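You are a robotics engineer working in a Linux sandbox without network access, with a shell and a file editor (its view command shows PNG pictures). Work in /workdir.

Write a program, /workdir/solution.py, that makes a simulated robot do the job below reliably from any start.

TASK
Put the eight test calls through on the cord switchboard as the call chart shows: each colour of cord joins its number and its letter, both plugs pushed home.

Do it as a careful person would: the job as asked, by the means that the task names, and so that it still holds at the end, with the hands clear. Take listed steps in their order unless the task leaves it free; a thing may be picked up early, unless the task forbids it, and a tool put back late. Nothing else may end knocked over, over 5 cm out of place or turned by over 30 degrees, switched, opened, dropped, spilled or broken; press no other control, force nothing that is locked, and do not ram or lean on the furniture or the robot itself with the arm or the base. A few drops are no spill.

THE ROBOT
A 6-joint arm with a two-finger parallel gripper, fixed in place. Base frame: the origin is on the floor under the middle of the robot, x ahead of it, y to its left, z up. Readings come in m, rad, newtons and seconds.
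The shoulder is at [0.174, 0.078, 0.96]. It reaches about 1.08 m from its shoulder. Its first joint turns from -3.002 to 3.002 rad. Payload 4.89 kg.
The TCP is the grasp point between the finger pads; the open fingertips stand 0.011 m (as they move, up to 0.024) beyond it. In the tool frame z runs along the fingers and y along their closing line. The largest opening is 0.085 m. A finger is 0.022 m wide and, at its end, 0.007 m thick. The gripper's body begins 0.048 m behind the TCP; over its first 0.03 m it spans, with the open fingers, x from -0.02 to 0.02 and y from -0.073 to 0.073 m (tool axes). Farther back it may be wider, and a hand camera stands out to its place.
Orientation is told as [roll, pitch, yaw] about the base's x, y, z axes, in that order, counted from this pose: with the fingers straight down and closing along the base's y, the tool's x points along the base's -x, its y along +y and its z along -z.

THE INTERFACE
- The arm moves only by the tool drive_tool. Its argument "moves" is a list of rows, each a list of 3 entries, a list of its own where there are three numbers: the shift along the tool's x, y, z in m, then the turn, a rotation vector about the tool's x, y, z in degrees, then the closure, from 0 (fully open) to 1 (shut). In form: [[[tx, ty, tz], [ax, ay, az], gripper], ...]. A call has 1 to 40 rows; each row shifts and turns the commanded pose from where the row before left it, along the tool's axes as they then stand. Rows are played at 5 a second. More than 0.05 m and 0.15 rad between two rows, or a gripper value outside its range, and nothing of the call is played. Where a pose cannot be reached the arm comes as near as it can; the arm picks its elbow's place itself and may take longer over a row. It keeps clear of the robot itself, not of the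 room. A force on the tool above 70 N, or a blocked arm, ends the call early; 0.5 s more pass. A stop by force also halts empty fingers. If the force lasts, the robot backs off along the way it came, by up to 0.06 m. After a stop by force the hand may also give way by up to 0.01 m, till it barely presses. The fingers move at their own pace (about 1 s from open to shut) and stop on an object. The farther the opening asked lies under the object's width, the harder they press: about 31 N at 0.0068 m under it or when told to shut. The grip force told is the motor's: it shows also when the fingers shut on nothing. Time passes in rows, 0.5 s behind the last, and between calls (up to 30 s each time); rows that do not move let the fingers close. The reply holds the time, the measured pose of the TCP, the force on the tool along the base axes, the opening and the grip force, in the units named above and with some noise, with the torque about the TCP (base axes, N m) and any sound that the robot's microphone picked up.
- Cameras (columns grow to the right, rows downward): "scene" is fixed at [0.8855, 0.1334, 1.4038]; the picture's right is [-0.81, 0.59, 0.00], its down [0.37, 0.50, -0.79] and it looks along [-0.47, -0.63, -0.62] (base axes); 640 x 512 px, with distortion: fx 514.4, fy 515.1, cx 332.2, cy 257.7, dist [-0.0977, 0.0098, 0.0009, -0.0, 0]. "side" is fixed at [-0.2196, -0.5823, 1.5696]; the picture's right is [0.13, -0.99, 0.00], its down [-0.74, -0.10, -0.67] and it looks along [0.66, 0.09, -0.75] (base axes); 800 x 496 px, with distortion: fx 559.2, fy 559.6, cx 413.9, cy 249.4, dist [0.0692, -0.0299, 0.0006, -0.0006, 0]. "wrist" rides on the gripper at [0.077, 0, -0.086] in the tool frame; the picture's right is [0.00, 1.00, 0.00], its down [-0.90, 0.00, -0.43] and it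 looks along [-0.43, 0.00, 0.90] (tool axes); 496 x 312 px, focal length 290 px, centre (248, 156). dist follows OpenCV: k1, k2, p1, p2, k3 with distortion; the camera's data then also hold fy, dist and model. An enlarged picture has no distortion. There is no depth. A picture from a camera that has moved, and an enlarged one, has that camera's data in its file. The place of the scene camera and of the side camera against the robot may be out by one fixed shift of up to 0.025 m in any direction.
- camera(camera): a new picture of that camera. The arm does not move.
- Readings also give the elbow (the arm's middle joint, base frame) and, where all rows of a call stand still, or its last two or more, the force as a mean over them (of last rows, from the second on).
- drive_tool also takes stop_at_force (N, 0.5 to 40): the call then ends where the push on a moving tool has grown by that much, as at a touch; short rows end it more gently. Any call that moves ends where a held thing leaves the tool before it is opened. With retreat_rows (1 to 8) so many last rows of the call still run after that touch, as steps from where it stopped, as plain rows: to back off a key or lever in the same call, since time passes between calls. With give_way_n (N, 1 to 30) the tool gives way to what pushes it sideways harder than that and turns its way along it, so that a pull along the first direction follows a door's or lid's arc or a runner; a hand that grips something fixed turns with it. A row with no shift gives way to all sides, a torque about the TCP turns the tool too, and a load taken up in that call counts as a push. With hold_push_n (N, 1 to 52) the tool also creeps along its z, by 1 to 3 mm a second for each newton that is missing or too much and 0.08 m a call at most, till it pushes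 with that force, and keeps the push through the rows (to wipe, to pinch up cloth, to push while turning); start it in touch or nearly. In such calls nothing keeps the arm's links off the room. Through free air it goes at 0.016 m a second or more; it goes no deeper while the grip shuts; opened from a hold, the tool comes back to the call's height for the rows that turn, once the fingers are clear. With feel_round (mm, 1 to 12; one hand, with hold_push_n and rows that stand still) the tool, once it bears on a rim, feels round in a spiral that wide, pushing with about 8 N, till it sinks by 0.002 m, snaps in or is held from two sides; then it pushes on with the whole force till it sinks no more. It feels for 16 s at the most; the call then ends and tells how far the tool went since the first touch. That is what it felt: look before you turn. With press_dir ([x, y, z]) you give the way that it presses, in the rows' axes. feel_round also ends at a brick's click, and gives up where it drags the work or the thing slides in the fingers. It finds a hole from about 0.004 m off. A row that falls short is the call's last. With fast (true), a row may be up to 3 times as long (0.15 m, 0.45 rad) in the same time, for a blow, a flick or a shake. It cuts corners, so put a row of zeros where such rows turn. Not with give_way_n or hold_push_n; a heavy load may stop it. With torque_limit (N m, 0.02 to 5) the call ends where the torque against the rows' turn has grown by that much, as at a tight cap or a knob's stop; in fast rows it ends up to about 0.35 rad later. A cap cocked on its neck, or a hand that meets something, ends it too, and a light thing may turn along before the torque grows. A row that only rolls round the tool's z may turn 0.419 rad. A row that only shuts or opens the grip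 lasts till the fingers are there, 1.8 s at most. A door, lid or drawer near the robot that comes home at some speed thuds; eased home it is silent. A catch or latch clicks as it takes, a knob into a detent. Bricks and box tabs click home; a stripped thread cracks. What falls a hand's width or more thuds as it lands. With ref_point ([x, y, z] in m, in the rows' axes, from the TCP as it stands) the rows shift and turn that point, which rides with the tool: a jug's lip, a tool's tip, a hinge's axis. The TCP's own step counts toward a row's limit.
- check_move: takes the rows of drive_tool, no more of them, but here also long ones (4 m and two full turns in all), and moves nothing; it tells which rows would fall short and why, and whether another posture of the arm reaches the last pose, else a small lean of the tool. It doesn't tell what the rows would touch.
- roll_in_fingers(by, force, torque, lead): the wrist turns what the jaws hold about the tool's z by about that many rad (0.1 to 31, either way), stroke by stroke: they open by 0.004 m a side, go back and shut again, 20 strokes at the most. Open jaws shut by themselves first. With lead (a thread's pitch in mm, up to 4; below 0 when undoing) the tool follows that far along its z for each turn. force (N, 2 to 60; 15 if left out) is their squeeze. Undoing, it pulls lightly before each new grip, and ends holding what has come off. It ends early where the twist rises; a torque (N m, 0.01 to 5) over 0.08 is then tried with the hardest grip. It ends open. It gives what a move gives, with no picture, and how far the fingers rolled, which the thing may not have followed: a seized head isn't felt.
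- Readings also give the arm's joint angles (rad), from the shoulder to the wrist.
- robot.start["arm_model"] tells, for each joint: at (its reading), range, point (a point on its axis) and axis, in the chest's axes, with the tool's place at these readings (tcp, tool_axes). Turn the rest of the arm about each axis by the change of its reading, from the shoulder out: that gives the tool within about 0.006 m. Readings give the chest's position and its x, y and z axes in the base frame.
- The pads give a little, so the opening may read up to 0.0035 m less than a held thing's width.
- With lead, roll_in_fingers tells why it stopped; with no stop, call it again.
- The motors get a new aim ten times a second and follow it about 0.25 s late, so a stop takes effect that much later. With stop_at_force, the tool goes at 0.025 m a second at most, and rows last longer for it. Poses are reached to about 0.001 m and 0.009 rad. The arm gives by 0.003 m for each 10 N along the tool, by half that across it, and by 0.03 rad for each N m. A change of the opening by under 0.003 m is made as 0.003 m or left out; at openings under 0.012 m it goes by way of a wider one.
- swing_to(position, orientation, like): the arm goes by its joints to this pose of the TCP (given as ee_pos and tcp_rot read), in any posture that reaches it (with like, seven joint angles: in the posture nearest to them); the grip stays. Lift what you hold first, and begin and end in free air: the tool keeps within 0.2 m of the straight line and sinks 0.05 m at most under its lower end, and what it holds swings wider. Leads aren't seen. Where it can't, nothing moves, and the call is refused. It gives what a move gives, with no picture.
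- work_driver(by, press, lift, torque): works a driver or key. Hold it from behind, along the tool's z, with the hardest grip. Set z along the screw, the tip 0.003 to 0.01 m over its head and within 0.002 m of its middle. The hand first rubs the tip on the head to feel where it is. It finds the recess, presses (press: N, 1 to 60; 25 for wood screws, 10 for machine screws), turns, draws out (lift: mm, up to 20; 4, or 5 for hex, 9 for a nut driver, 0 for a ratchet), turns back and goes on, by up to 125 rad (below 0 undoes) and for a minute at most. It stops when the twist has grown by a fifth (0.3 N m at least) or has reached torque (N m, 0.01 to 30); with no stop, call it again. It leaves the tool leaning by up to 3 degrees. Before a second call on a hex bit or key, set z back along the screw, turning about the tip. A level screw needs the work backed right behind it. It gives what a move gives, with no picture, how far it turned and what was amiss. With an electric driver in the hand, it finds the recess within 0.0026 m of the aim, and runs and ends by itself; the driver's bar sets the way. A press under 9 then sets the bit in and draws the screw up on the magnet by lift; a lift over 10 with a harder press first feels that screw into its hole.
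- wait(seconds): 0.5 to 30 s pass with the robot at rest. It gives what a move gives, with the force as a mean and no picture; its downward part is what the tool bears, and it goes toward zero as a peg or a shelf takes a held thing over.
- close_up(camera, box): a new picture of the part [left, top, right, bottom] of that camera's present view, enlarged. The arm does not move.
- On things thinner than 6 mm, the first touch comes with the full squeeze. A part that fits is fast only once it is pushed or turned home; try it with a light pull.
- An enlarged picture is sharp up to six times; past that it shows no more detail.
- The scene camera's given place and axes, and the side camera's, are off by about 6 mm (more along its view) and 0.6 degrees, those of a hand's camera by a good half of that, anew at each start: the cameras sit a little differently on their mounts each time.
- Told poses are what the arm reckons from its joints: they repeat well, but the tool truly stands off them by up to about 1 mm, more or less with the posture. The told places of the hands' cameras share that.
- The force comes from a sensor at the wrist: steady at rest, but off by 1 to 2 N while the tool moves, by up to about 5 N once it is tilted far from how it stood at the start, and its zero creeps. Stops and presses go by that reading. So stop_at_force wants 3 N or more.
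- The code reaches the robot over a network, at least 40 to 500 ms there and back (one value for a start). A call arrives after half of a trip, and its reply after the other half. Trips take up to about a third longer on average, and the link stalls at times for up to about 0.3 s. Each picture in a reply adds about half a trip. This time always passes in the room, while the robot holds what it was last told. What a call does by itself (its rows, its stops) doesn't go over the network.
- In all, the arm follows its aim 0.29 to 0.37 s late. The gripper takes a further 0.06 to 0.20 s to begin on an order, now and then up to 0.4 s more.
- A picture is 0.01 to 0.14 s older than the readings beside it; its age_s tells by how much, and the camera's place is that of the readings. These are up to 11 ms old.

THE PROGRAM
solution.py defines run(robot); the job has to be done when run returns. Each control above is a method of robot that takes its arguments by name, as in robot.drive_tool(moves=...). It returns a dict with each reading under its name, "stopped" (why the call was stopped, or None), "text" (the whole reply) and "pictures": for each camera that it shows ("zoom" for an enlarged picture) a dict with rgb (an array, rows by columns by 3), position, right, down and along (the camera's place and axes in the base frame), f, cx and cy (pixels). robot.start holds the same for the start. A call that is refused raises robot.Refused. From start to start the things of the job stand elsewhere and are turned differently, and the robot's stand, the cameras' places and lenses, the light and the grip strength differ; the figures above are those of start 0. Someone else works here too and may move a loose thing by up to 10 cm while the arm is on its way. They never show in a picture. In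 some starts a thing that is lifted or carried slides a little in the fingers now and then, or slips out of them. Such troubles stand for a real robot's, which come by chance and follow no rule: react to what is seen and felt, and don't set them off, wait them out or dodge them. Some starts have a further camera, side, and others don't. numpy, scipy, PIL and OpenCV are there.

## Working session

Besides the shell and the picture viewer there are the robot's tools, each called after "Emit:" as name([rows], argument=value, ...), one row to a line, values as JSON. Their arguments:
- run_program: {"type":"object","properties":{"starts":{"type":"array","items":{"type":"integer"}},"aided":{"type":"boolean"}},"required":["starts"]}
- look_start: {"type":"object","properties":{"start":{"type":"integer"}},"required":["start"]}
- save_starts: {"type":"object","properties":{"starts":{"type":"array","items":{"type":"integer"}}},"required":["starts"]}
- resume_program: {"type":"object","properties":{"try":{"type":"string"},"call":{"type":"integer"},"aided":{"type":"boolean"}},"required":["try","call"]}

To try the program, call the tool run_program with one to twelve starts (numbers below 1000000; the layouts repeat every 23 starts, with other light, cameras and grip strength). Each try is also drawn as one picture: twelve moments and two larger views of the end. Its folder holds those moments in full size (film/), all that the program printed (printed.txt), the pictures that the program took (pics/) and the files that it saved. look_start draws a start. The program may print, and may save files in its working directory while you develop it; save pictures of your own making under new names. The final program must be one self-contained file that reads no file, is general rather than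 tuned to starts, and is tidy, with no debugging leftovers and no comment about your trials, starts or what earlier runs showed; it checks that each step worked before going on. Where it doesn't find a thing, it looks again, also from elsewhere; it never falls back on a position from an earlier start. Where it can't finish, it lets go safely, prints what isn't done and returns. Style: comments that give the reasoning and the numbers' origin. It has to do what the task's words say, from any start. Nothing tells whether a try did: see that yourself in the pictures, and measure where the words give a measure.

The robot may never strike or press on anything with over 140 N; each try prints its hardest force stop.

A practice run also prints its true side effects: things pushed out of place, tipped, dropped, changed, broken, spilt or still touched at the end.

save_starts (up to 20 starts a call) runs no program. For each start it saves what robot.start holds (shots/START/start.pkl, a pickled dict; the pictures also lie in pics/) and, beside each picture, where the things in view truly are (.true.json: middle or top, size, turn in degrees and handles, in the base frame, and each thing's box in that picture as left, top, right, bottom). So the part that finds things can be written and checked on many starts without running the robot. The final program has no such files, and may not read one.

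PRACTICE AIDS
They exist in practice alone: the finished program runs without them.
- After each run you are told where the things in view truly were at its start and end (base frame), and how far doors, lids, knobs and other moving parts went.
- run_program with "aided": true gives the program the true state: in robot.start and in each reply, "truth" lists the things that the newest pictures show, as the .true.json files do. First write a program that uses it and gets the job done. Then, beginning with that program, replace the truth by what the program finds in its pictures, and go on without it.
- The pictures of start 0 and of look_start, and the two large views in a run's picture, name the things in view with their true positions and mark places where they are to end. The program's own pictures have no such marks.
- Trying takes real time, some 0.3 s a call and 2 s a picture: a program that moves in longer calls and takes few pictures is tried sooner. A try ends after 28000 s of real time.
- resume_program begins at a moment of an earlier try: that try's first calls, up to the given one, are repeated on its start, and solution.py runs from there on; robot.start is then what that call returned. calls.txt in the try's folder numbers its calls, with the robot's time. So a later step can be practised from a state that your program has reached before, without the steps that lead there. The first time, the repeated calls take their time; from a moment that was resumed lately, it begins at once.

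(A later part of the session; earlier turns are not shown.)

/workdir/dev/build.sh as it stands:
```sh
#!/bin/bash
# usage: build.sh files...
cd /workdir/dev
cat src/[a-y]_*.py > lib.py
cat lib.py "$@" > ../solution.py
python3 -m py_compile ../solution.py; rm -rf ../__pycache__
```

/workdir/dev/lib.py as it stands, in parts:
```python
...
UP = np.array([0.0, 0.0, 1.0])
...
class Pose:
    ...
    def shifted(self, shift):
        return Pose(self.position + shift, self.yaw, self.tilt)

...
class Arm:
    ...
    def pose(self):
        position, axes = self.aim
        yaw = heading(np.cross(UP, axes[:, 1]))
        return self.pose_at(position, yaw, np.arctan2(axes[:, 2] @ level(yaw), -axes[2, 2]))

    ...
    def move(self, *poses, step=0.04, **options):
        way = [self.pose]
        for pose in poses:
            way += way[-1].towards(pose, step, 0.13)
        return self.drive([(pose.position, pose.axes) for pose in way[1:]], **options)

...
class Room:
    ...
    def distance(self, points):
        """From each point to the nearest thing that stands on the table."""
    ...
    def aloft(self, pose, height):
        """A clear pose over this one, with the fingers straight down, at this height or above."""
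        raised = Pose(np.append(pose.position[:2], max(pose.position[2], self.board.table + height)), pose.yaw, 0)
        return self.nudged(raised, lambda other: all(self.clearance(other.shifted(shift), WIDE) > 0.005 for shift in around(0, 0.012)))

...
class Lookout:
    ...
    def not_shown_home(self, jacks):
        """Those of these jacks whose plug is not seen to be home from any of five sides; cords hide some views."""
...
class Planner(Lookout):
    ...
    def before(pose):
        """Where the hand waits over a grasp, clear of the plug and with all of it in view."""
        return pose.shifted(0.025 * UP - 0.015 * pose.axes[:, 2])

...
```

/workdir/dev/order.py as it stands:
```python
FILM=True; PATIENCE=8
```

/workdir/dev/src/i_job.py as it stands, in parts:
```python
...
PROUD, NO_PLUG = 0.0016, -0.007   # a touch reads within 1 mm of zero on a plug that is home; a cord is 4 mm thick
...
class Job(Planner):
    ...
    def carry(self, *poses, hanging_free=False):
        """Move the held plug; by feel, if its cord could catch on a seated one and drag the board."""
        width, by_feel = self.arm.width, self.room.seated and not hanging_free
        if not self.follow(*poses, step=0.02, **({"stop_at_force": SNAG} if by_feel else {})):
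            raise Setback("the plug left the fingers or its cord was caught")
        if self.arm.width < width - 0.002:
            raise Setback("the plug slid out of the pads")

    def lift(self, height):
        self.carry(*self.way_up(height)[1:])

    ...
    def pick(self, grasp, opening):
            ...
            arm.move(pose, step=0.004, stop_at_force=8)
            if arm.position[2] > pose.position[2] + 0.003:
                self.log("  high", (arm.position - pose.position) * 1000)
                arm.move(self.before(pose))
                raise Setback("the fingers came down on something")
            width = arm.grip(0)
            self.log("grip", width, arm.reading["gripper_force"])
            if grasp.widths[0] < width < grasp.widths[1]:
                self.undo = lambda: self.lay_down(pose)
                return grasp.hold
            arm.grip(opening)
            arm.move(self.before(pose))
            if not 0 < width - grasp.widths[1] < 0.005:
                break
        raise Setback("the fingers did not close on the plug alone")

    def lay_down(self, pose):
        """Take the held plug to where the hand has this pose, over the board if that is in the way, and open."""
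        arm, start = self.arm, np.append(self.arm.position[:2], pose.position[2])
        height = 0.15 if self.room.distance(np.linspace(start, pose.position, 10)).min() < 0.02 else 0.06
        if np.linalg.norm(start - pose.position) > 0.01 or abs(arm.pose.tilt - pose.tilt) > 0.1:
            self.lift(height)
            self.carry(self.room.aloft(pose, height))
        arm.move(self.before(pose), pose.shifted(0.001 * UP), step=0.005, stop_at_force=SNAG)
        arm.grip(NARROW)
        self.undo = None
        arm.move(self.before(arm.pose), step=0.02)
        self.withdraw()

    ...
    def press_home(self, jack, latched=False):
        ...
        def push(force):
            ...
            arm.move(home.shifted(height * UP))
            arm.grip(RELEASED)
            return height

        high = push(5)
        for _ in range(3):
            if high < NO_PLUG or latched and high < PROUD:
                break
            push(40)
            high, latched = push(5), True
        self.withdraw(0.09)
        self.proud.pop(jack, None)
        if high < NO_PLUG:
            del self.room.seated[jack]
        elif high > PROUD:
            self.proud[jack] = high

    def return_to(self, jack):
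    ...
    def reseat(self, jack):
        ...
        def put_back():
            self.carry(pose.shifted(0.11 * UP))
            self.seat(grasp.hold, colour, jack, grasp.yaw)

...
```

View /workdir/dev/m0.png

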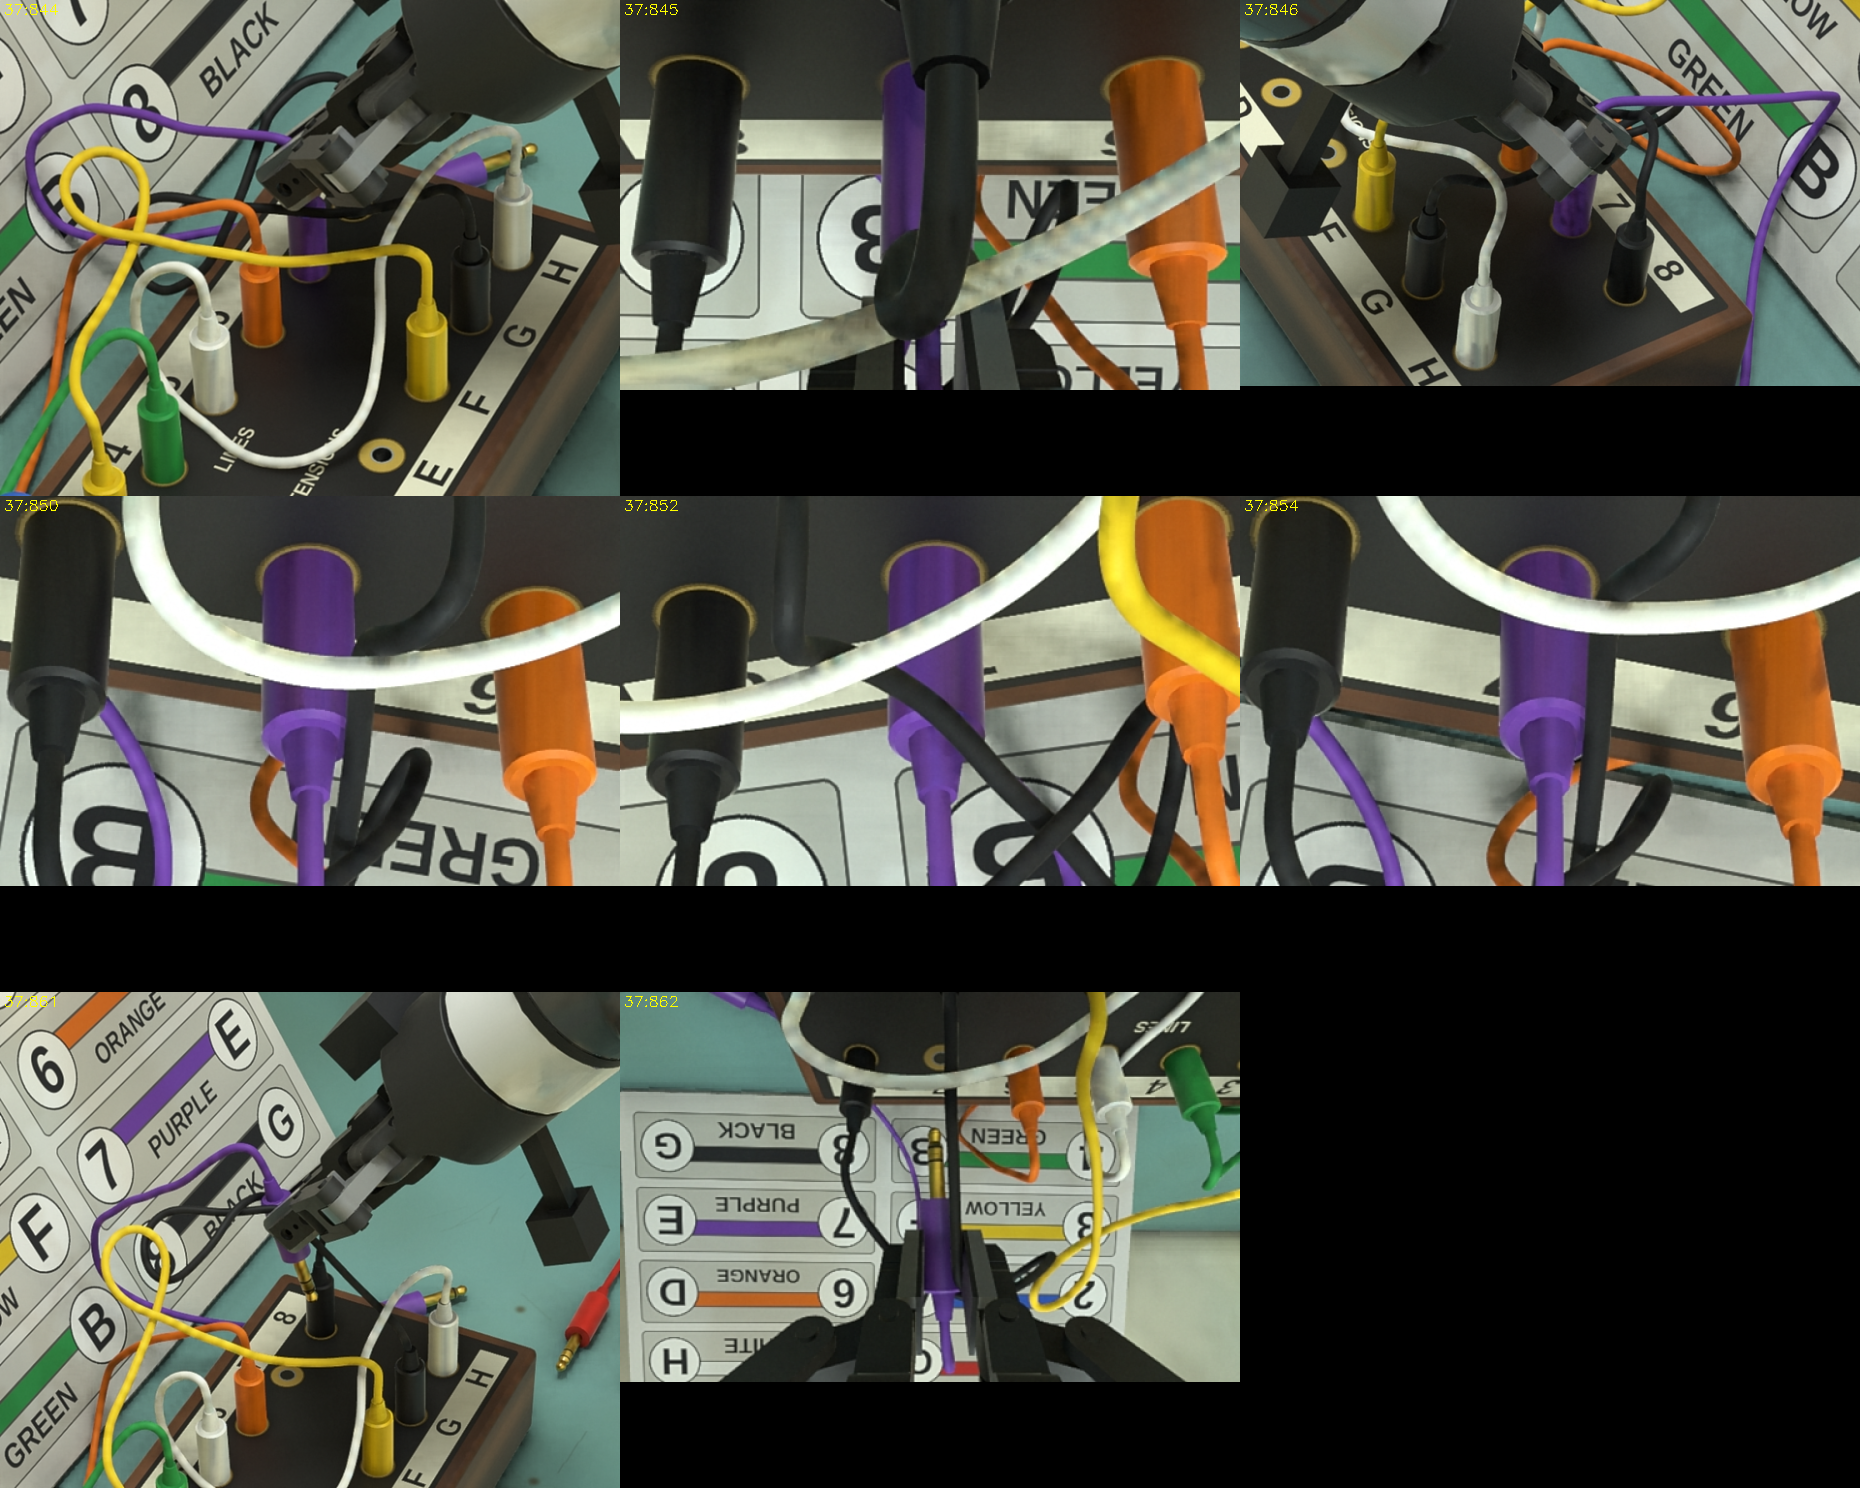

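```bash
cd /workdir/dev; python3 - <<'E'
p='src/i_job.py'; s=open(p).read()
def rep(old,new,n=1):
    global s
    assert old in s,old
    s=s.replace(old,new,n)
def between(a,b): return s[s.index(a):s.index(b)]
rep(between('    def lay_down','        arm.move(self.before(pose), pose.shifted(0.001'),'''    def lay_down(self, pose, near=0.1):
        """Take the held plug to where the hand has this pose, and open. Unless that is near, it is lifted for the way."""
        arm, start = self.arm, np.append(self.arm.position[:2], pose.position[2])
        if np.linalg.norm(start - pose.position) > near:
            height = 0.15 if self.room.distance(np.linspace(start, pose.position, 10)).min() < 0.03 else 0.06
            self.lift(height)
            self.carry(self.room.aloft(pose, height))
''')
rep('''        self.lay_down(pose)
        self.loose =''','''        self.lay_down(pose, near=0)
        self.loose =''')
rep('''            self.carry(pose.shifted(0.11 * UP))
''','''            self.carry(pose.shifted(min(0.11, arm.position[2] - pose.position[2]) * UP))
''')
rep('''            push(40)
            high, latched = push(5), True
''','''            pressed, high, latched = push(40), push(5), True
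''')
rep('''        elif high > PROUD:
            self.proud[jack] = high
''','''        # A cord that lies on the barrel's rear feels like one under it, but gives way fully to the hard press. A look decides.
        elif high >= PROUD and (pressed > 0.0005 or self.not_shown_home([jack])):
            self.proud[jack] = high
''')
open(p,'w').write(s)
E
sed -n '/def press_home/,/def trail/p' src/i_job.py; echo "FILM=True; PATIENCE=12" > order.py; ./build.sh order.py dbg.py
```

```text
    def press_home(self, jack, latched=False):
        """Feel with the open hand, which is at this jack, whether its plug is home, stands proud or is not there.

        The fingertips go on the barrel's rear, round the cord. They press hard on a plug that has not clicked or stands proud.
        A click alone is no proof, for a plug also latches with another cord squashed under its barrel."""
        arm, here = self.arm, self.arm.pose
        rear = self.board.jack(jack) + (BARREL_END - PIN_LENGTH) * UP
        home = Pose(rear - here.axes @ (PAD_CORNER * [-1, 1, 1]), here.yaw, here.tilt)

        def push(force):
            arm.settle(home.shifted(0.016 * UP))
            arm.grip(0.0085)
            # The arm gives by 1 mm for each 2 N, so it has to aim that much deeper.
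            arm.move(home.shifted(-(0.008 + force / 2000) * UP), step=0.003, stop_at_force=force)
            height = arm.position[2] - home.position[2]
            self.log("PRESS" if force > 20 else "  touch", jack, self.board.axes.T @ (arm.position - home.position) * 1000, arm.reading.get("heard"), arm.width)
            arm.move(home.shifted(height * UP))
            arm.grip(RELEASED)
            return height

        high = push(5)
        for _ in range(3):
            if high < NO_PLUG or latched and high < PROUD:
                break
            pressed, high, latched = push(40), push(5), True
        self.withdraw(0.09)
        self.proud.pop(jack, None)
        if high < NO_PLUG:
            del self.room.seated[jack]
        # A cord that lies on the barrel's rear feels like one under it, but gives way fully to the hard press. A look decides.
        elif high >= PROUD and (pressed > 0.0005 or self.not_shown_home([jack])):
            self.proud[jack] = high

    def return_to(self, jack):
        """Bring the open hand to the plug that stands in this jack, and tell how it would grasp it there."""
        leans = self.lean_costs(jack) or {BEST_LEAN: 0}
        lean = min(leans, key=leans.get)
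        middle = self.board.jack(jack) + (self.proud.get(jack, 0) + BARREL_MIDDLE - PIN_LENGTH) * UP
        yaw = self.seat_yaw(self.usual_hold(lean), jack) or self.front
        grasp = Grasp(Plug([*middle, yaw, np.pi / 2], self.room.seated[jack]), lean, self.board.top)
        pose = self.grasp_pose(grasp).shifted(0.02 * UP)
        self.arm.opening = RELEASED
        self.travel(self.room.in_reach(pose.shifted(-0.06 * pose.axes[:, 2])), 0.25)
        self.arm.move(pose, step=0.02)
        return grasp

    def reseat(self, jack):
        """Draw a plug out and seat it anew. That frees a pinched cord, and gives a loose far plug a new place."""
        arm, grasp = self.arm, self.return_to(jack)
        colour, pose = grasp.plug.colour, self.grasp_pose(grasp)

        def put_back():
            self.carry(pose.shifted(min(0.11, arm.position[2] - pose.position[2]) * UP))
            self.seat(grasp.hold, colour, jack, grasp.yaw)

        arm.move(pose, step=0.005, stop_at_force=8)
        if abs(arm.grip(0) - HELD) < 0.001 and arm.move(pose.shifted(0.06 * UP), step=0.005, stop_at_force=PULL):
            others, self.undo = self.open_jacks(colour), put_back
            del self.room.seated[jack]
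            self.proud.pop(jack, None)
            if others:
                self.plug_in(grasp, grasp.hold, jack, self.landing(colour, jack, *others)[1])
            else:
                put_back()
        else:
            self.log("  reseat", arm.width, arm.force, (arm.position - pose.position) * 1000)
            arm.move(pose, step=0.005, stop_at_force=8)
            arm.grip(RELEASED)
            self.press_home(jack)

    def trail(self, grasp, hold, jack, yaw, landing):
```

Emit:
run_program(starts=[46,47,50,32,58,40,41,42,43,44,45,60], aided=true)

```text
start 46: the program ran to its end; ended at 1994 s after 765 calls; force stops 0; side effects: none; picture: runs/035_start46/film.png
truly, at the start (base frame, m): red patch cord middle [0.185, -0.786, 0.743]; red patch plug middle [0.265, -0.692, 0.747], turned -51.0 degrees; red patch plug middle [0.293, -0.726, 0.747], turned 130.0 degrees; blue patch cord middle [0.791, -0.313, 0.743]; blue patch plug middle [0.687, -0.381, 0.747], turned 133.0 degrees; blue patch plug middle [0.717, -0.413, 0.747], turned 134.0 degrees; yellow patch cord middle [0.311, -0.925, 0.743]; yellow patch plug middle [0.372, -0.816, 0.747], turned 141.0 degrees; yellow patch plug middle [0.406, -0.844, 0.747], turned -39.0 degrees; green patch cord middle [0.669, -0.201, 0.743]; green patch plug middle [0.568, -0.272, 0.747], turned -45.0 degrees; green patch plug middle [0.599, -0.303, 0.747], turned 135.0 degrees; white patch cord middle [0.845, -0.373, 0.743]; white patch plug middle [0.773, -0.474, 0.747], turned -26.0 degrees; white patch plug middle [0.813, -0.493, 0.747], turned 155.0 degrees; orange patch cord middle [0.259, -0.847, 0.743]
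truly, at the end (base frame, m): red patch cord middle [0.589, -0.586, 0.852]; red patch plug middle [0.543, -0.517, 0.807], turned 26.0 degrees; red patch plug middle [0.647, -0.539, 0.807], turned -62.0 degrees; blue patch cord middle [0.654, -0.534, 0.829]; blue patch plug middle [0.612, -0.559, 0.807], turned -22.0 degrees; blue patch plug middle [0.613, -0.478, 0.807], turned 118.0 degrees; yellow patch cord middle [0.512, -0.629, 0.852]; yellow patch plug middle [0.577, -0.578, 0.807], turned -66.0 degrees; yellow patch plug middle [0.438, -0.575, 0.807], turned -115.0 degrees; green patch cord middle [0.607, -0.58, 0.856]; green patch plug middle [0.542, -0.598, 0.807], turned 71.0 degrees; green patch plug middle [0.578, -0.498, 0.807], turned 119.0 degrees; white patch cord middle [0.456, -0.61, 0.833]; white patch plug middle [0.507, -0.617, 0.807], turned -26.0 degrees; white patch plug middle [0.368, -0.614, 0.807], turned 126.0 degrees; orange patch cord middle [0.531, -0.617, 0.824]
All eight calls are put through.
16 t1994 {'PRESS': 2, 'fetch': 1} 1 ['whi:fingers did not ']

start 47: the program ran to its end; ended at 1888 s after 757 calls; force stops 0; side effects: none; picture: runs/035_start47/film.png
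truly, at the start (base frame, m): red patch cord middle [0.234, -0.806, 0.743]; red patch plug middle [0.316, -0.713, 0.747], turned -52.0 degrees; red patch plug middle [0.343, -0.747, 0.747], turned 129.0 degrees; blue patch cord middle [0.855, -0.327, 0.743]; blue patch plug middle [0.748, -0.389, 0.747], turned 131.0 degrees; blue patch plug middle [0.776, -0.423, 0.747], turned 131.0 degrees; yellow patch cord middle [0.387, -0.902, 0.743]; yellow patch plug middle [0.458, -0.8, 0.747], turned 135.0 degrees; yellow patch plug middle [0.489, -0.832, 0.747], turned -45.0 degrees; green patch cord middle [0.745, -0.176, 0.743]; green patch plug middle [0.64, -0.243, 0.747], turned -48.0 degrees; green patch plug middle [0.67, -0.275, 0.747], turned 133.0 degrees; white patch cord middle [0.95, -0.453, 0.743]; white patch plug middle [0.832, -0.491, 0.747], turned -62.0 degrees; white patch plug middle [0.853, -0.53, 0.747], turned 118.0 degrees; orange patch cord middle [0.3, -0.858, 0.743]
truly, at the end (base frame, m): red patch cord middle [0.604, -0.524, 0.873]; red patch plug middle [0.544, -0.473, 0.807], turned 45.0 degrees; red patch plug middle [0.65, -0.465, 0.807], turned -45.0 degrees; blue patch cord middle [0.669, -0.457, 0.833]; blue patch plug middle [0.622, -0.494, 0.807], turned 141.0 degrees; blue patch plug middle [0.6, -0.416, 0.807], turned -134.0 degrees; yellow patch cord middle [0.547, -0.59, 0.861]; yellow patch plug middle [0.594, -0.522, 0.807], turned -48.0 degrees; yellow patch plug middle [0.46, -0.559, 0.807], turned -99.0 degrees; green patch cord middle [0.623, -0.523, 0.822]; green patch plug middle [0.572, -0.445, 0.807], turned 80.0 degrees; green patch plug middle [0.566, -0.551, 0.807], turned 137.0 degrees; white patch cord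 middle [0.485, -0.645, 0.842]; white patch plug middle [0.538, -0.58, 0.807], turned 133.0 degrees; white patch plug middle [0.404, -0.617, 0.807], turned -100.0 degrees; orange patch cord middle [0.573, -0.57, 0.831]
All eight calls are put through.
16 t1888 {'fetch': 2} 0 []

start 50: the program ran to its end; ended at 2132 s after 754 calls; force stops 0; side effects: none; picture: runs/035_start50/film.png
truly, at the start (base frame, m): red patch cord middle [0.175, -0.71, 0.744]; red patch plug middle [0.217, -0.593, 0.747], turned -29.0 degrees; red patch plug middle [0.254, -0.615, 0.747], turned -35.0 degrees; blue patch cord middle [0.751, -0.227, 0.743]; blue patch plug middle [0.647, -0.293, 0.747], turned 133.0 degrees; blue patch plug middle [0.677, -0.325, 0.747], turned 133.0 degrees; yellow patch cord middle [0.343, -0.692, 0.743]; yellow patch plug middle [0.43, -0.601, 0.747], turned 110.0 degrees; yellow patch plug middle [0.445, -0.642, 0.747], turned -70.0 degrees; green patch cord middle [0.627, -0.077, 0.745]; green patch plug middle [0.528, -0.151, 0.747], turned 136.0 degrees; green patch plug middle [0.546, -0.167, 0.747], turned 130.0 degrees; white patch cord middle [0.813, -0.261, 0.743]; white patch plug middle [0.714, -0.335, 0.747], turned -44.0 degrees; white patch plug middle [0.745, -0.365, 0.747], turned 137.0 degrees; orange patch cord middle [0.21, -0.717, 0.745]
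truly, at the end (base frame, m): red patch cord middle [0.499, -0.416, 0.868]; red patch plug middle [0.547, -0.364, 0.807], turned -52.0 degrees; red patch plug middle [0.441, -0.357, 0.807], turned -143.0 degrees; blue patch cord middle [0.567, -0.354, 0.829]; blue patch plug middle [0.515, -0.388, 0.807], turned 135.0 degrees; blue patch plug middle [0.504, -0.309, 0.807], turned -141.0 degrees; yellow patch cord middle [0.455, -0.462, 0.822]; yellow patch plug middle [0.346, -0.43, 0.807], turned -63.0 degrees; yellow patch plug middle [0.483, -0.413, 0.807], turned -54.0 degrees; green patch cord middle [0.518, -0.394, 0.854]; green patch plug middle [0.472, -0.333, 0.807], turned 39.0 degrees; green patch plug middle [0.452, -0.437, 0.807], turned 129.0 degrees; white patch cord middle [0.362, -0.524, 0.851]; white patch plug middle [0.282, -0.479, 0.807], turned 61.0 degrees; white patch plug middle [0.42, -0.462, 0.807], turned 120.0 degrees; orange patch cord middle [0.453, -0.467, 0.855]
All eight calls are put through.
16 t2132 {'fetch': 2} 2 ['gre:fingers did not ', 'gre:fingers did not ']

start 32: the program ran to its end; ended at 1809 s after 739 calls; force stops 0; side effects: none; picture: runs/035_start32/film.png
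truly, at the start (base frame, m): red patch cord middle [0.133, -0.784, 0.743]; red patch plug middle [0.2, -0.68, 0.747], turned -44.0 degrees; red patch plug middle [0.232, -0.711, 0.747], turned 137.0 degrees; blue patch cord middle [0.71, -0.31, 0.743]; blue patch plug middle [0.615, -0.391, 0.747], turned 141.0 degrees; blue patch plug middle [0.649, -0.419, 0.747], turned 141.0 degrees; yellow patch cord middle [0.246, -0.931, 0.743]; yellow patch plug middle [0.316, -0.829, 0.747], turned 136.0 degrees; yellow patch plug middle [0.347, -0.859, 0.747], turned -45.0 degrees; green patch cord middle [0.567, -0.199, 0.743]; green patch plug middle [0.469, -0.275, 0.747], turned -42.0 degrees; green patch plug middle [0.502, -0.305, 0.747], turned 138.0 degrees; white patch cord middle [0.772, -0.497, 0.743]; white patch plug middle [0.695, -0.595, 0.747], turned -29.0 degrees; white patch plug middle [0.734, -0.616, 0.747], turned 152.0 degrees; orange patch cord middle [0.208, -0.858, 0.743]
truly, at the end (base frame, m): red patch cord middle [0.493, -0.549, 0.878]; red patch plug middle [0.44, -0.492, 0.807], turned 38.0 degrees; red patch plug middle [0.546, -0.497, 0.807], turned -52.0 degrees; blue patch cord middle [0.561, -0.504, 0.824]; blue patch plug middle [0.503, -0.442, 0.807], turned 41.0 degrees; blue patch plug middle [0.515, -0.522, 0.807], turned 130.0 degrees; yellow patch cord middle [0.427, -0.606, 0.866]; yellow patch plug middle [0.483, -0.546, 0.807], turned -55.0 degrees; yellow patch plug middle [0.346, -0.566, 0.807], turned -106.0 degrees; green patch cord middle [0.504, -0.542, 0.828]; green patch plug middle [0.452, -0.571, 0.807], turned 56.0 degrees; green patch plug middle [0.471, -0.467, 0.807], turned 125.0 degrees; white patch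 cord middle [0.371, -0.657, 0.838]; white patch plug middle [0.283, -0.615, 0.807], turned 4.0 degrees; white patch plug middle [0.42, -0.596, 0.807], turned 126.0 degrees; orange patch cord middle [0.455, -0.58, 0.85]
All eight calls are put through.
16 t1809 {'fetch': 1, '  SHAKE stopped': 1} 0 []

start 58: the program ran to its end; ended at 1787 s after 750 calls; force stops 0; side effects: none; picture: runs/035_start58/film.png
truly, at the start (base frame, m): red patch cord middle [0.131, -0.786, 0.743]; red patch plug middle [0.201, -0.684, 0.747], turned -46.0 degrees; red patch plug middle [0.232, -0.716, 0.747], turned 136.0 degrees; blue patch cord middle [0.709, -0.316, 0.743]; blue patch plug middle [0.606, -0.385, 0.747], turned 134.0 degrees; blue patch plug middle [0.637, -0.417, 0.747], turned 135.0 degrees; yellow patch cord middle [0.305, -0.9, 0.743]; yellow patch plug middle [0.418, -0.849, 0.747], turned 104.0 degrees; yellow patch plug middle [0.429, -0.892, 0.747], turned -76.0 degrees; green patch cord middle [0.53, -0.31, 0.743]; green patch plug middle [0.425, -0.349, 0.747], turned -77.0 degrees; green patch plug middle [0.435, -0.392, 0.747], turned 103.0 degrees; white patch cord middle [0.77, -0.382, 0.743]; white patch plug middle [0.666, -0.45, 0.747], turned -47.0 degrees; white patch plug middle [0.696, -0.482, 0.747], turned 134.0 degrees; orange patch cord middle [0.176, -0.89, 0.743]
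truly, at the end (base frame, m): red patch cord middle [0.506, -0.557, 0.879]; red patch plug middle [0.447, -0.507, 0.807], turned 44.0 degrees; red patch plug middle [0.552, -0.499, 0.807], turned -45.0 degrees; blue patch cord middle [0.56, -0.494, 0.815]; blue patch plug middle [0.503, -0.45, 0.807], turned 83.0 degrees; blue patch plug middle [0.524, -0.527, 0.807], turned 137.0 degrees; yellow patch cord middle [0.449, -0.622, 0.862]; yellow patch plug middle [0.496, -0.556, 0.807], turned -49.0 degrees; yellow patch plug middle [0.362, -0.592, 0.807], turned -100.0 degrees; green patch cord middle [0.499, -0.536, 0.839]; green patch plug middle [0.475, -0.478, 0.807], turned 136.0 degrees; green patch plug middle [0.468, -0.584, 0.807], turned 176.0 degrees; white patch cord middle [0.393, -0.671, 0.831]; white patch plug middle [0.306, -0.649, 0.807], turned 139.0 degrees; white patch plug middle [0.44, -0.613, 0.807], turned -174.0 degrees; orange patch cord middle [0.461, -0.605, 0.824]
All eight calls are put through.
16 t1787 {'fetch': 1, 'PRESS': 1} 1 ['gre:no loose green p']

start 40: the program ran to its end; ended at 1670 s after 682 calls; force stops 0; side effects: none; picture: runs/035_start40/film.png
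truly, at the start (base frame, m): red patch cord middle [0.259, -0.676, 0.743]; red patch plug middle [0.32, -0.568, 0.747], turned -40.0 degrees; red patch plug middle [0.354, -0.597, 0.747], turned 141.0 degrees; blue patch cord middle [0.832, -0.21, 0.743]; blue patch plug middle [0.73, -0.28, 0.747], turned 135.0 degrees; blue patch plug middle [0.761, -0.311, 0.747], turned 135.0 degrees; yellow patch cord middle [0.365, -0.844, 0.743]; yellow patch plug middle [0.43, -0.738, 0.747], turned 139.0 degrees; yellow patch plug middle [0.463, -0.767, 0.747], turned -42.0 degrees; green patch cord middle [0.703, -0.073, 0.743]; green patch plug middle [0.608, -0.152, 0.747], turned -41.0 degrees; green patch plug middle [0.641, -0.18, 0.747], turned 140.0 degrees; white patch cord middle [0.879, -0.28, 0.743]; white patch plug middle [0.781, -0.355, 0.747], turned -43.0 degrees; white patch plug middle [0.813, -0.385, 0.747], turned 137.0 degrees; orange patch cord middle [0.307, -0.734, 0.743]
truly, at the end (base frame, m): red patch cord middle [0.623, -0.441, 0.879]; red patch plug middle [0.562, -0.394, 0.807], turned 48.0 degrees; red patch plug middle [0.667, -0.381, 0.807], turned -42.0 degrees; blue patch cord middle [0.684, -0.385, 0.824]; blue patch plug middle [0.615, -0.335, 0.807], turned 67.0 degrees; blue patch plug middle [0.641, -0.411, 0.807], turned 140.0 degrees; yellow patch cord middle [0.57, -0.51, 0.862]; yellow patch plug middle [0.614, -0.441, 0.807], turned -45.0 degrees; yellow patch plug middle [0.482, -0.484, 0.807], turned -88.0 degrees; green patch cord middle [0.635, -0.437, 0.823]; green patch plug middle [0.587, -0.471, 0.807], turned 108.0 degrees; green patch plug middle [0.588, -0.365, 0.807], turned 134.0 degrees; white patch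 cord middle [0.525, -0.57, 0.832]; white patch plug middle [0.561, -0.501, 0.807], turned 138.0 degrees; white patch plug middle [0.429, -0.544, 0.807], turned -131.0 degrees; orange patch cord middle [0.594, -0.48, 0.854]
All eight calls are put through.
16 t1670 {'  SHAKE stopped': 1} 0 []

start 41: the program ran to its end; ended at 2088 s after 875 calls; force stops 0; side effects: none; picture: runs/035_start41/film.png
truly, at the start (base frame, m): red patch cord middle [0.254, -0.819, 0.743]; red patch plug middle [0.315, -0.712, 0.747], turned -40.0 degrees; red patch plug middle [0.349, -0.74, 0.747], turned 140.0 degrees; blue patch cord middle [0.852, -0.318, 0.743]; blue patch plug middle [0.752, -0.392, 0.747], turned 137.0 degrees; blue patch plug middle [0.784, -0.422, 0.747], turned 138.0 degrees; yellow patch cord middle [0.396, -0.875, 0.743]; yellow patch plug middle [0.477, -0.78, 0.747], turned 130.0 degrees; yellow patch plug middle [0.505, -0.814, 0.747], turned -51.0 degrees; green patch cord middle [0.741, -0.164, 0.743]; green patch plug middle [0.649, -0.247, 0.747], turned -38.0 degrees; green patch plug middle [0.684, -0.274, 0.747], turned 142.0 degrees; white patch cord middle [0.921, -0.46, 0.743]; white patch plug middle [0.812, -0.519, 0.747], turned -52.0 degrees; white patch plug middle [0.84, -0.553, 0.747], turned 129.0 degrees; orange patch cord middle [0.326, -0.858, 0.743]
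truly, at the end (base frame, m): red patch cord middle [0.627, -0.546, 0.867]; red patch plug middle [0.67, -0.49, 0.807], turned -50.0 degrees; red patch plug middle [0.564, -0.491, 0.807], turned -132.0 degrees; blue patch cord middle [0.685, -0.494, 0.823]; blue patch plug middle [0.624, -0.438, 0.807], turned 44.0 degrees; blue patch plug middle [0.641, -0.517, 0.807], turned 134.0 degrees; yellow patch cord middle [0.558, -0.606, 0.868]; yellow patch plug middle [0.611, -0.543, 0.807], turned -53.0 degrees; yellow patch plug middle [0.475, -0.571, 0.807], turned -103.0 degrees; green patch cord middle [0.631, -0.536, 0.824]; green patch plug middle [0.581, -0.57, 0.807], turned 106.0 degrees; green patch plug middle [0.594, -0.465, 0.807], turned 127.0 degrees; white patch cord middle [0.494, -0.658, 0.845]; white patch plug middle [0.551, -0.597, 0.807], turned 129.0 degrees; white patch plug middle [0.415, -0.624, 0.807], turned -104.0 degrees; orange patch cord middle [0.582, -0.577, 0.84]
All eight calls are put through.
16 t2088 {'fetch': 2, 'PRESS': 5, '  SHAKE stopped': 1} 3 ['gre:plug left finger', 'yel:plug is no longe', 'pur:no loose purple ']

start 42: the program ran to its end; ended at 1715 s after 710 calls; force stops 0; side effects: none; picture: runs/035_start42/film.png
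truly, at the start (base frame, m): red patch cord middle [0.193, -0.723, 0.743]; red patch plug middle [0.261, -0.62, 0.747], turned -44.0 degrees; red patch plug middle [0.293, -0.65, 0.747], turned 136.0 degrees; blue patch cord middle [0.779, -0.258, 0.743]; blue patch plug middle [0.675, -0.325, 0.747], turned 133.0 degrees; blue patch plug middle [0.705, -0.357, 0.747], turned 134.0 degrees; yellow patch cord middle [0.294, -0.865, 0.743]; yellow patch plug middle [0.362, -0.761, 0.747], turned -46.0 degrees; yellow patch plug middle [0.393, -0.792, 0.747], turned -44.0 degrees; green patch cord middle [0.591, -0.186, 0.743]; green patch plug middle [0.493, -0.262, 0.747], turned -43.0 degrees; green patch plug middle [0.526, -0.292, 0.747], turned 138.0 degrees; white patch cord middle [0.878, -0.355, 0.743]; white patch plug middle [0.759, -0.39, 0.747], turned -64.0 degrees; white patch plug middle [0.779, -0.429, 0.747], turned 117.0 degrees; orange patch cord middle [0.248, -0.827, 0.743]
truly, at the end (base frame, m): red patch cord middle [0.583, -0.5, 0.877]; red patch plug middle [0.526, -0.448, 0.807], turned 43.0 degrees; red patch plug middle [0.632, -0.444, 0.807], turned -47.0 degrees; blue patch cord middle [0.647, -0.45, 0.825]; blue patch plug middle [0.584, -0.393, 0.807], turned 45.0 degrees; blue patch plug middle [0.603, -0.471, 0.807], turned 135.0 degrees; yellow patch cord middle [0.522, -0.563, 0.866]; yellow patch plug middle [0.573, -0.499, 0.807], turned -49.0 degrees; yellow patch plug middle [0.438, -0.53, 0.807], turned -100.0 degrees; green patch cord middle [0.593, -0.494, 0.829]; green patch plug middle [0.544, -0.526, 0.807], turned 101.0 degrees; green patch plug middle [0.555, -0.42, 0.807], turned 129.0 degrees; white patch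 cord middle [0.469, -0.616, 0.86]; white patch plug middle [0.379, -0.584, 0.807], turned 136.0 degrees; white patch plug middle [0.515, -0.553, 0.807], turned -124.0 degrees; orange patch cord middle [0.548, -0.534, 0.856]
All eight calls are put through.
16 t1715 {'MISS': 1, 'fetch': 1} 0 []

start 43: the program ran to its end; ended at 1726 s after 737 calls; force stops 0; side effects: none; picture: runs/035_start43/film.png
truly, at the start (base frame, m): red patch cord middle [0.133, -0.773, 0.743]; red patch plug middle [0.21, -0.676, 0.747], turned -49.0 degrees; red patch plug middle [0.239, -0.709, 0.747], turned 132.0 degrees; blue patch cord middle [0.761, -0.284, 0.743]; blue patch plug middle [0.652, -0.344, 0.747], turned 130.0 degrees; blue patch plug middle [0.68, -0.378, 0.747], turned 130.0 degrees; yellow patch cord middle [0.26, -0.905, 0.743]; yellow patch plug middle [0.334, -0.805, 0.747], turned 134.0 degrees; yellow patch plug middle [0.364, -0.837, 0.747], turned -47.0 degrees; green patch cord middle [0.642, -0.131, 0.743]; green patch plug middle [0.545, -0.208, 0.747], turned -42.0 degrees; green patch plug middle [0.577, -0.237, 0.747], turned 138.0 degrees; white patch cord middle [0.878, -0.526, 0.743]; white patch plug middle [0.754, -0.534, 0.747], turned -77.0 degrees; white patch plug middle [0.764, -0.577, 0.747], turned 104.0 degrees; orange patch cord middle [0.307, -0.781, 0.743]
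truly, at the end (base frame, m): red patch cord middle [0.526, -0.499, 0.867]; red patch plug middle [0.473, -0.448, 0.807], turned 36.0 degrees; red patch plug middle [0.579, -0.442, 0.807], turned -46.0 degrees; blue patch cord middle [0.595, -0.447, 0.825]; blue patch plug middle [0.53, -0.392, 0.807], turned 45.0 degrees; blue patch plug middle [0.551, -0.47, 0.807], turned 136.0 degrees; yellow patch cord middle [0.475, -0.568, 0.848]; yellow patch plug middle [0.522, -0.498, 0.807], turned -49.0 degrees; yellow patch plug middle [0.388, -0.532, 0.807], turned -100.0 degrees; green patch cord middle [0.542, -0.495, 0.826]; green patch plug middle [0.494, -0.526, 0.807], turned 103.0 degrees; green patch plug middle [0.502, -0.42, 0.807], turned 131.0 degrees; white patch cord middle [0.409, -0.62, 0.854]; white patch plug middle [0.465, -0.554, 0.807], turned 134.0 degrees; white patch plug middle [0.331, -0.588, 0.807], turned -100.0 degrees; orange patch cord middle [0.501, -0.541, 0.849]
All eight calls are put through.
16 t1726 {'fetch': 2} 0 []

start 44: the program ran to its end; ended at 2157 s after 861 calls; force stops 0; side effects: none; picture: runs/035_start44/film.png
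truly, at the start (base frame, m): red patch cord middle [0.158, -0.844, 0.743]; red patch plug middle [0.218, -0.736, 0.747], turned -40.0 degrees; red patch plug middle [0.252, -0.764, 0.747], turned 141.0 degrees; blue patch cord middle [0.738, -0.365, 0.743]; blue patch plug middle [0.636, -0.436, 0.747], turned 135.0 degrees; blue patch plug middle [0.667, -0.467, 0.747], turned 135.0 degrees; yellow patch cord middle [0.245, -0.942, 0.743]; yellow patch plug middle [0.333, -0.855, 0.747], turned 125.0 degrees; yellow patch plug middle [0.358, -0.891, 0.747], turned -56.0 degrees; green patch cord middle [0.602, -0.224, 0.743]; green patch plug middle [0.516, -0.313, 0.747], turned -34.0 degrees; green patch plug middle [0.552, -0.337, 0.747], turned 146.0 degrees; white patch cord middle [0.819, -0.443, 0.743]; white patch plug middle [0.706, -0.494, 0.747], turned -56.0 degrees; white patch plug middle [0.731, -0.53, 0.747], turned 125.0 degrees; orange patch cord middle [0.42, -0.897, 0.743]
truly, at the end (base frame, m): red patch cord middle [0.52, -0.567, 0.872]; red patch plug middle [0.563, -0.511, 0.807], turned -50.0 degrees; red patch plug middle [0.457, -0.513, 0.807], turned -103.0 degrees; blue patch cord middle [0.578, -0.515, 0.823]; blue patch plug middle [0.517, -0.459, 0.807], turned 43.0 degrees; blue patch plug middle [0.534, -0.538, 0.807], turned 134.0 degrees; yellow patch cord middle [0.451, -0.628, 0.865]; yellow patch plug middle [0.504, -0.565, 0.807], turned -52.0 degrees; yellow patch plug middle [0.368, -0.593, 0.807], turned -106.0 degrees; green patch cord middle [0.525, -0.563, 0.824]; green patch plug middle [0.474, -0.592, 0.807], turned 120.0 degrees; green patch plug middle [0.487, -0.486, 0.807], turned 128.0 degrees; white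 patch cord middle [0.404, -0.683, 0.829]; white patch plug middle [0.444, -0.618, 0.807], turned 131.0 degrees; white patch plug middle [0.308, -0.646, 0.807], turned -172.0 degrees; orange patch cord middle [0.481, -0.599, 0.849]
All eight calls are put through.
16 t2157 {'fetch': 2, 'MISS': 2, 'PRESS': 1} 1 ['bla:no loose black p']

start 45: the program ran to its end; ended at 1790 s after 706 calls; force stops 0; side effects: none; picture: runs/035_start45/film.png
truly, at the start (base frame, m): red patch cord middle [0.262, -0.742, 0.743]; red patch plug middle [0.322, -0.634, 0.747], turned -40.0 degrees; red patch plug middle [0.356, -0.662, 0.747], turned 141.0 degrees; blue patch cord middle [0.867, -0.236, 0.744]; blue patch plug middle [0.766, -0.305, 0.748], turned 148.0 degrees; blue patch plug middle [0.795, -0.338, 0.747], turned 135.0 degrees; yellow patch cord middle [0.402, -0.888, 0.743]; yellow patch plug middle [0.459, -0.778, 0.747], turned 143.0 degrees; yellow patch plug middle [0.494, -0.805, 0.747], turned -38.0 degrees; green patch cord middle [0.695, -0.139, 0.743]; green patch plug middle [0.597, -0.216, 0.747], turned -42.0 degrees; green patch plug middle [0.63, -0.245, 0.747], turned 138.0 degrees; white patch cord middle [0.916, -0.338, 0.743]; white patch plug middle [0.848, -0.441, 0.747], turned -24.0 degrees; white patch plug middle [0.888, -0.459, 0.747], turned 157.0 degrees; orange patch cord middle [0.299, -0.804, 0.743]
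truly, at the end (base frame, m): red patch cord middle [0.639, -0.481, 0.86]; red patch plug middle [0.581, -0.426, 0.807], turned 47.0 degrees; red patch plug middle [0.687, -0.418, 0.807], turned -46.0 degrees; blue patch cord middle [0.708, -0.423, 0.843]; blue patch plug middle [0.638, -0.369, 0.807], turned 62.0 degrees; blue patch plug middle [0.659, -0.447, 0.807], turned 134.0 degrees; yellow patch cord middle [0.584, -0.543, 0.862]; yellow patch plug middle [0.631, -0.475, 0.807], turned -49.0 degrees; yellow patch plug middle [0.497, -0.512, 0.807], turned -99.0 degrees; green patch cord middle [0.649, -0.475, 0.825]; green patch plug middle [0.603, -0.504, 0.807], turned 87.0 degrees; green patch plug middle [0.609, -0.398, 0.807], turned 132.0 degrees; white patch cord middle [0.53, -0.594, 0.834]; white patch plug middle [0.575, -0.532, 0.808], turned 25.0 degrees; white patch plug middle [0.441, -0.569, 0.807], turned 138.0 degrees; orange patch cord middle [0.61, -0.513, 0.852]
All eight calls are put through.
16 t1790 {'fetch': 1} 0 []

start 60: the program ran to its end; ended at 2138 s after 848 calls; force stops 0; side effects: none; picture: runs/035_start60/film.png
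truly, at the start (base frame, m): red patch cord middle [0.229, -0.828, 0.743]; red patch plug middle [0.294, -0.724, 0.747], turned -43.0 degrees; red patch plug middle [0.327, -0.753, 0.747], turned 138.0 degrees; blue patch cord middle [0.792, -0.351, 0.743]; blue patch plug middle [0.703, -0.437, 0.747], turned 145.0 degrees; blue patch plug middle [0.739, -0.463, 0.747], turned 145.0 degrees; yellow patch cord middle [0.352, -0.93, 0.743]; yellow patch plug middle [0.424, -0.829, 0.747], turned 135.0 degrees; yellow patch plug middle [0.454, -0.86, 0.747], turned -46.0 degrees; green patch cord middle [0.704, -0.228, 0.743]; green patch plug middle [0.608, -0.306, 0.747], turned -41.0 degrees; green patch plug middle [0.641, -0.335, 0.747], turned 139.0 degrees; white patch cord middle [0.851, -0.479, 0.743]; white patch plug middle [0.81, -0.596, 0.747], turned -10.0 degrees; white patch plug middle [0.853, -0.603, 0.747], turned 171.0 degrees; orange patch cord middle [0.27, -0.902, 0.743]
truly, at the end (base frame, m): red patch cord middle [0.636, -0.599, 0.866]; red patch plug middle [0.675, -0.54, 0.807], turned -44.0 degrees; red patch plug middle [0.57, -0.55, 0.807], turned -97.0 degrees; blue patch cord middle [0.69, -0.542, 0.822]; blue patch plug middle [0.624, -0.492, 0.807], turned 48.0 degrees; blue patch plug middle [0.648, -0.569, 0.807], turned 139.0 degrees; yellow patch cord middle [0.572, -0.666, 0.854]; yellow patch plug middle [0.62, -0.598, 0.807], turned -47.0 degrees; yellow patch plug middle [0.487, -0.637, 0.807], turned -144.0 degrees; green patch cord middle [0.642, -0.59, 0.828]; green patch plug middle [0.593, -0.627, 0.807], turned 109.0 degrees; green patch plug middle [0.597, -0.521, 0.807], turned 134.0 degrees; white patch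 cord middle [0.522, -0.718, 0.842]; white patch plug middle [0.432, -0.695, 0.807], turned 140.0 degrees; white patch plug middle [0.566, -0.656, 0.807], turned -83.0 degrees; orange patch cord middle [0.529, -0.681, 0.846]
All eight calls are put through.
16 t2138 {'REHANG': 3, 'fetch': 1} 1 ['ora:fingers did not ']
```

```bash
cd /workdir/dev; echo 45; grep -B3 -A1 "touch 5" ../runs/035_start45/log.txt | cut -c1-120; tail -5 ../runs/035_start45/log.txt | cut -c1-100; echo 60; grep -v "raise\|pregrasp\|gauge\|furniture\|enter" ../runs/035_start60/log.txt | grep -B7 -A4 "REHANG" | cut -c1-140; echo 41; grep -v "raise\|pregrasp\|gauge\|furniture\|enter" ../runs/035_start41/log.txt | grep -B3 -A1 "SETBACK\|PRESS" | cut -c1-140; echo; for r in ../runs/035_*; do echo $r $(grep furniture $r/log.txt | awk '$5>1{print $5}') $(tail -1 $r/log.txt); done
```

```text
45
[343 t829]   gauge [0.76] [-1.21, -0.47, 0.05] nod 0.6 true [-0.2, 0.4, 1.3]
[344 t832] enter 10.2 ring [-0.35, 0.39]
[345 t835] push 34.7 20 snap lean 50
[352 t845]   touch 5 [0.03, 0.33, 0.62] None 0.0084
[357 t858] furniture 0.88 0.6 chart 0.94
[690 t1748]   touch E [0.41, -0.22, -0.1] None 0.0092
[695 t1761] furniture 0.76 0.7 chart 0.98
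[697 t1765]   unseen (0.3, -1, -1) ['4']
[699 t1771]   unseen (0.3, -1, -1) ['8']
[703 t1781] doubtful [] of 16
60
[143 t304] push 33.3 24 snap lean 35
[150 t314]   touch 6 [-0.3, -0.32, 0.2] None 0.0085
[159 t335] located orange [([-0.324, -0.036], 153, 21)]
[159 t335] direct D [50.0, 15.0] 0.03
[167 t348] grip 0.0 26.8
[169 t351] SETBACK orange the fingers did not close on the plug alone
[178 t375] located orange [([-0.328, -0.056], 173, 0)]
[178 t375] REHANG orange
   call 183 None  pop [-0.2, -0.2, -1.3] 0.0144
[197 t451] push 31.4 23 snap lean 50
[204 t460]   touch 6 [-0.06, 0.5, 0.42] None 0.0085
[213 t483] located orange [([-0.292, -0.068], 174, 1)]
[213 t483] REHANG orange
   call 218 None  pop [0.2, 0.1, -1.5] 0.0144
[232 t557] push 30.5 25 snap lean 50
[239 t567]   touch 6 [-0.23, -0.34, 0.32] None 0.0085
[248 t590] located orange [([-0.306, -0.068], 175, 2)]
[248 t590] REHANG orange
   call 253 None  pop [-0.1, -0.4, -1.7] 0.0144
[267 t665] push 30.9 25 snap lean 50
[274 t675]   touch 6 [-0.44, -0.4, 0.52] None 0.0085
[289 t705] survey red0.59 red0.52 blu0.65 blu0.59 yel0.62 yel0.50 whi0.53 whi0.51 ora0.60 pur0.54 pur0.46 bla0.49 bla0.48 covered {'orange'}
41
[82 t135] direct 4 [35.0, -8.0] 0.03
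[90 t152] grip 0.0144 33.1
   call 91 stopped in row 7: the held thing left the tool; the commanded pose is now the measured one  thud [-0.1, 0.8, 2.1] 0.0
[91 t157] SETBACK green the plug left the fingers or its cord was caught
[100 t175] located green [([0.263, 0.014], 51, 1)]
--
[434 t1014] grip 0.0144 32.7
[448 t1076] push 30.6 25 snap lean 50
[455 t1086]   touch 5 [0.54, -0.31, 8.76] None 0.0055
[462 t1096] PRESS 5 [0.62, 0.68, -0.14] None 0.0084
[469 t1108]   touch 5 [0.07, 0.37, -0.04] None 0.0087
--
[550 t1320]   touch 3 [0.15, -0.35, 0.06] None 0.0084
[559 t1338] located yellow [([0.281, -0.157], -3, -12)]
[559 t1338] direct F [35.0, 0.0] 0.03
[564 t1348] SETBACK yellow the plug is no longer where it was
[573 t1368] located yellow [([0.28, -0.171], -19, 3)]
--
[646 t1569]   touch 7 [0.22, -0.47, -0.04] None 0.0084
[655 t1589] located purple []
[659 t1596] survey red0.80 red0.76 pur0.73 covered {'purple'}
[659 t1596] SETBACK purple no loose purple plug in sight
[667 t1607] located purple [([-0.418, -0.15], -157, 0)]
--
[796 t1947]   unseen (-0.8, -0.8, -1) ['7']
[796 t1947] doubtful ['4', '7'] of 16
[803 t1961]   touch 4 [0.33, -1.32, 0.36] None 0.0084
[810 t1972] PRESS 4 [0.51, 0.53, -0.14] None 0.0087
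[817 t1981]   touch 4 [0.4, -0.04, 11.06] None 0.008
[824 t1992] PRESS 4 [0.7, 0.89, 0.06] None 0.0091
[831 t2001]   touch 4 [0.4, -0.04, 3.66] None 0.0087
[838 t2012] PRESS 4 [0.48, 0.95, -0.34] None 0.0084
[845 t2022]   touch 4 [0.28, -0.48, 0.16] None 0.0091
[855 t2046]   touch 7 [0.16, -0.54, 0.26] None 0.0084
[862 t2058] PRESS 7 [0.09, 0.59, -0.04] None 0.0084
[869 t2068]   touch 7 [0.25, 0.31, 0.36] None 0.0084

../runs/035_start32 1.1 1.1 1.3 [736 t1800] doubtful [] of 16
../runs/035_start40 [679 t1661] doubtful [] of 16
../runs/035_start41 [869 t2068] touch 7 [0.25, 0.31, 0.36] None 0.0084
../runs/035_start42 1.4 1.6 [707 t1707] doubtful [] of 16
../runs/035_start43 [734 t1718] doubtful [] of 16
../runs/035_start44 [858 t2148] doubtful [] of 16
../runs/035_start45 [703 t1781] doubtful [] of 16
../runs/035_start46 [762 t1984] doubtful [] of 16
../runs/035_start47 [754 t1879] doubtful [] of 16
../runs/035_start50 [751 t2121] doubtful [] of 16
../runs/035_start58 [747 t1779] doubtful [] of 16
../runs/035_start60 [845 t2130] doubtful [] of 16
```

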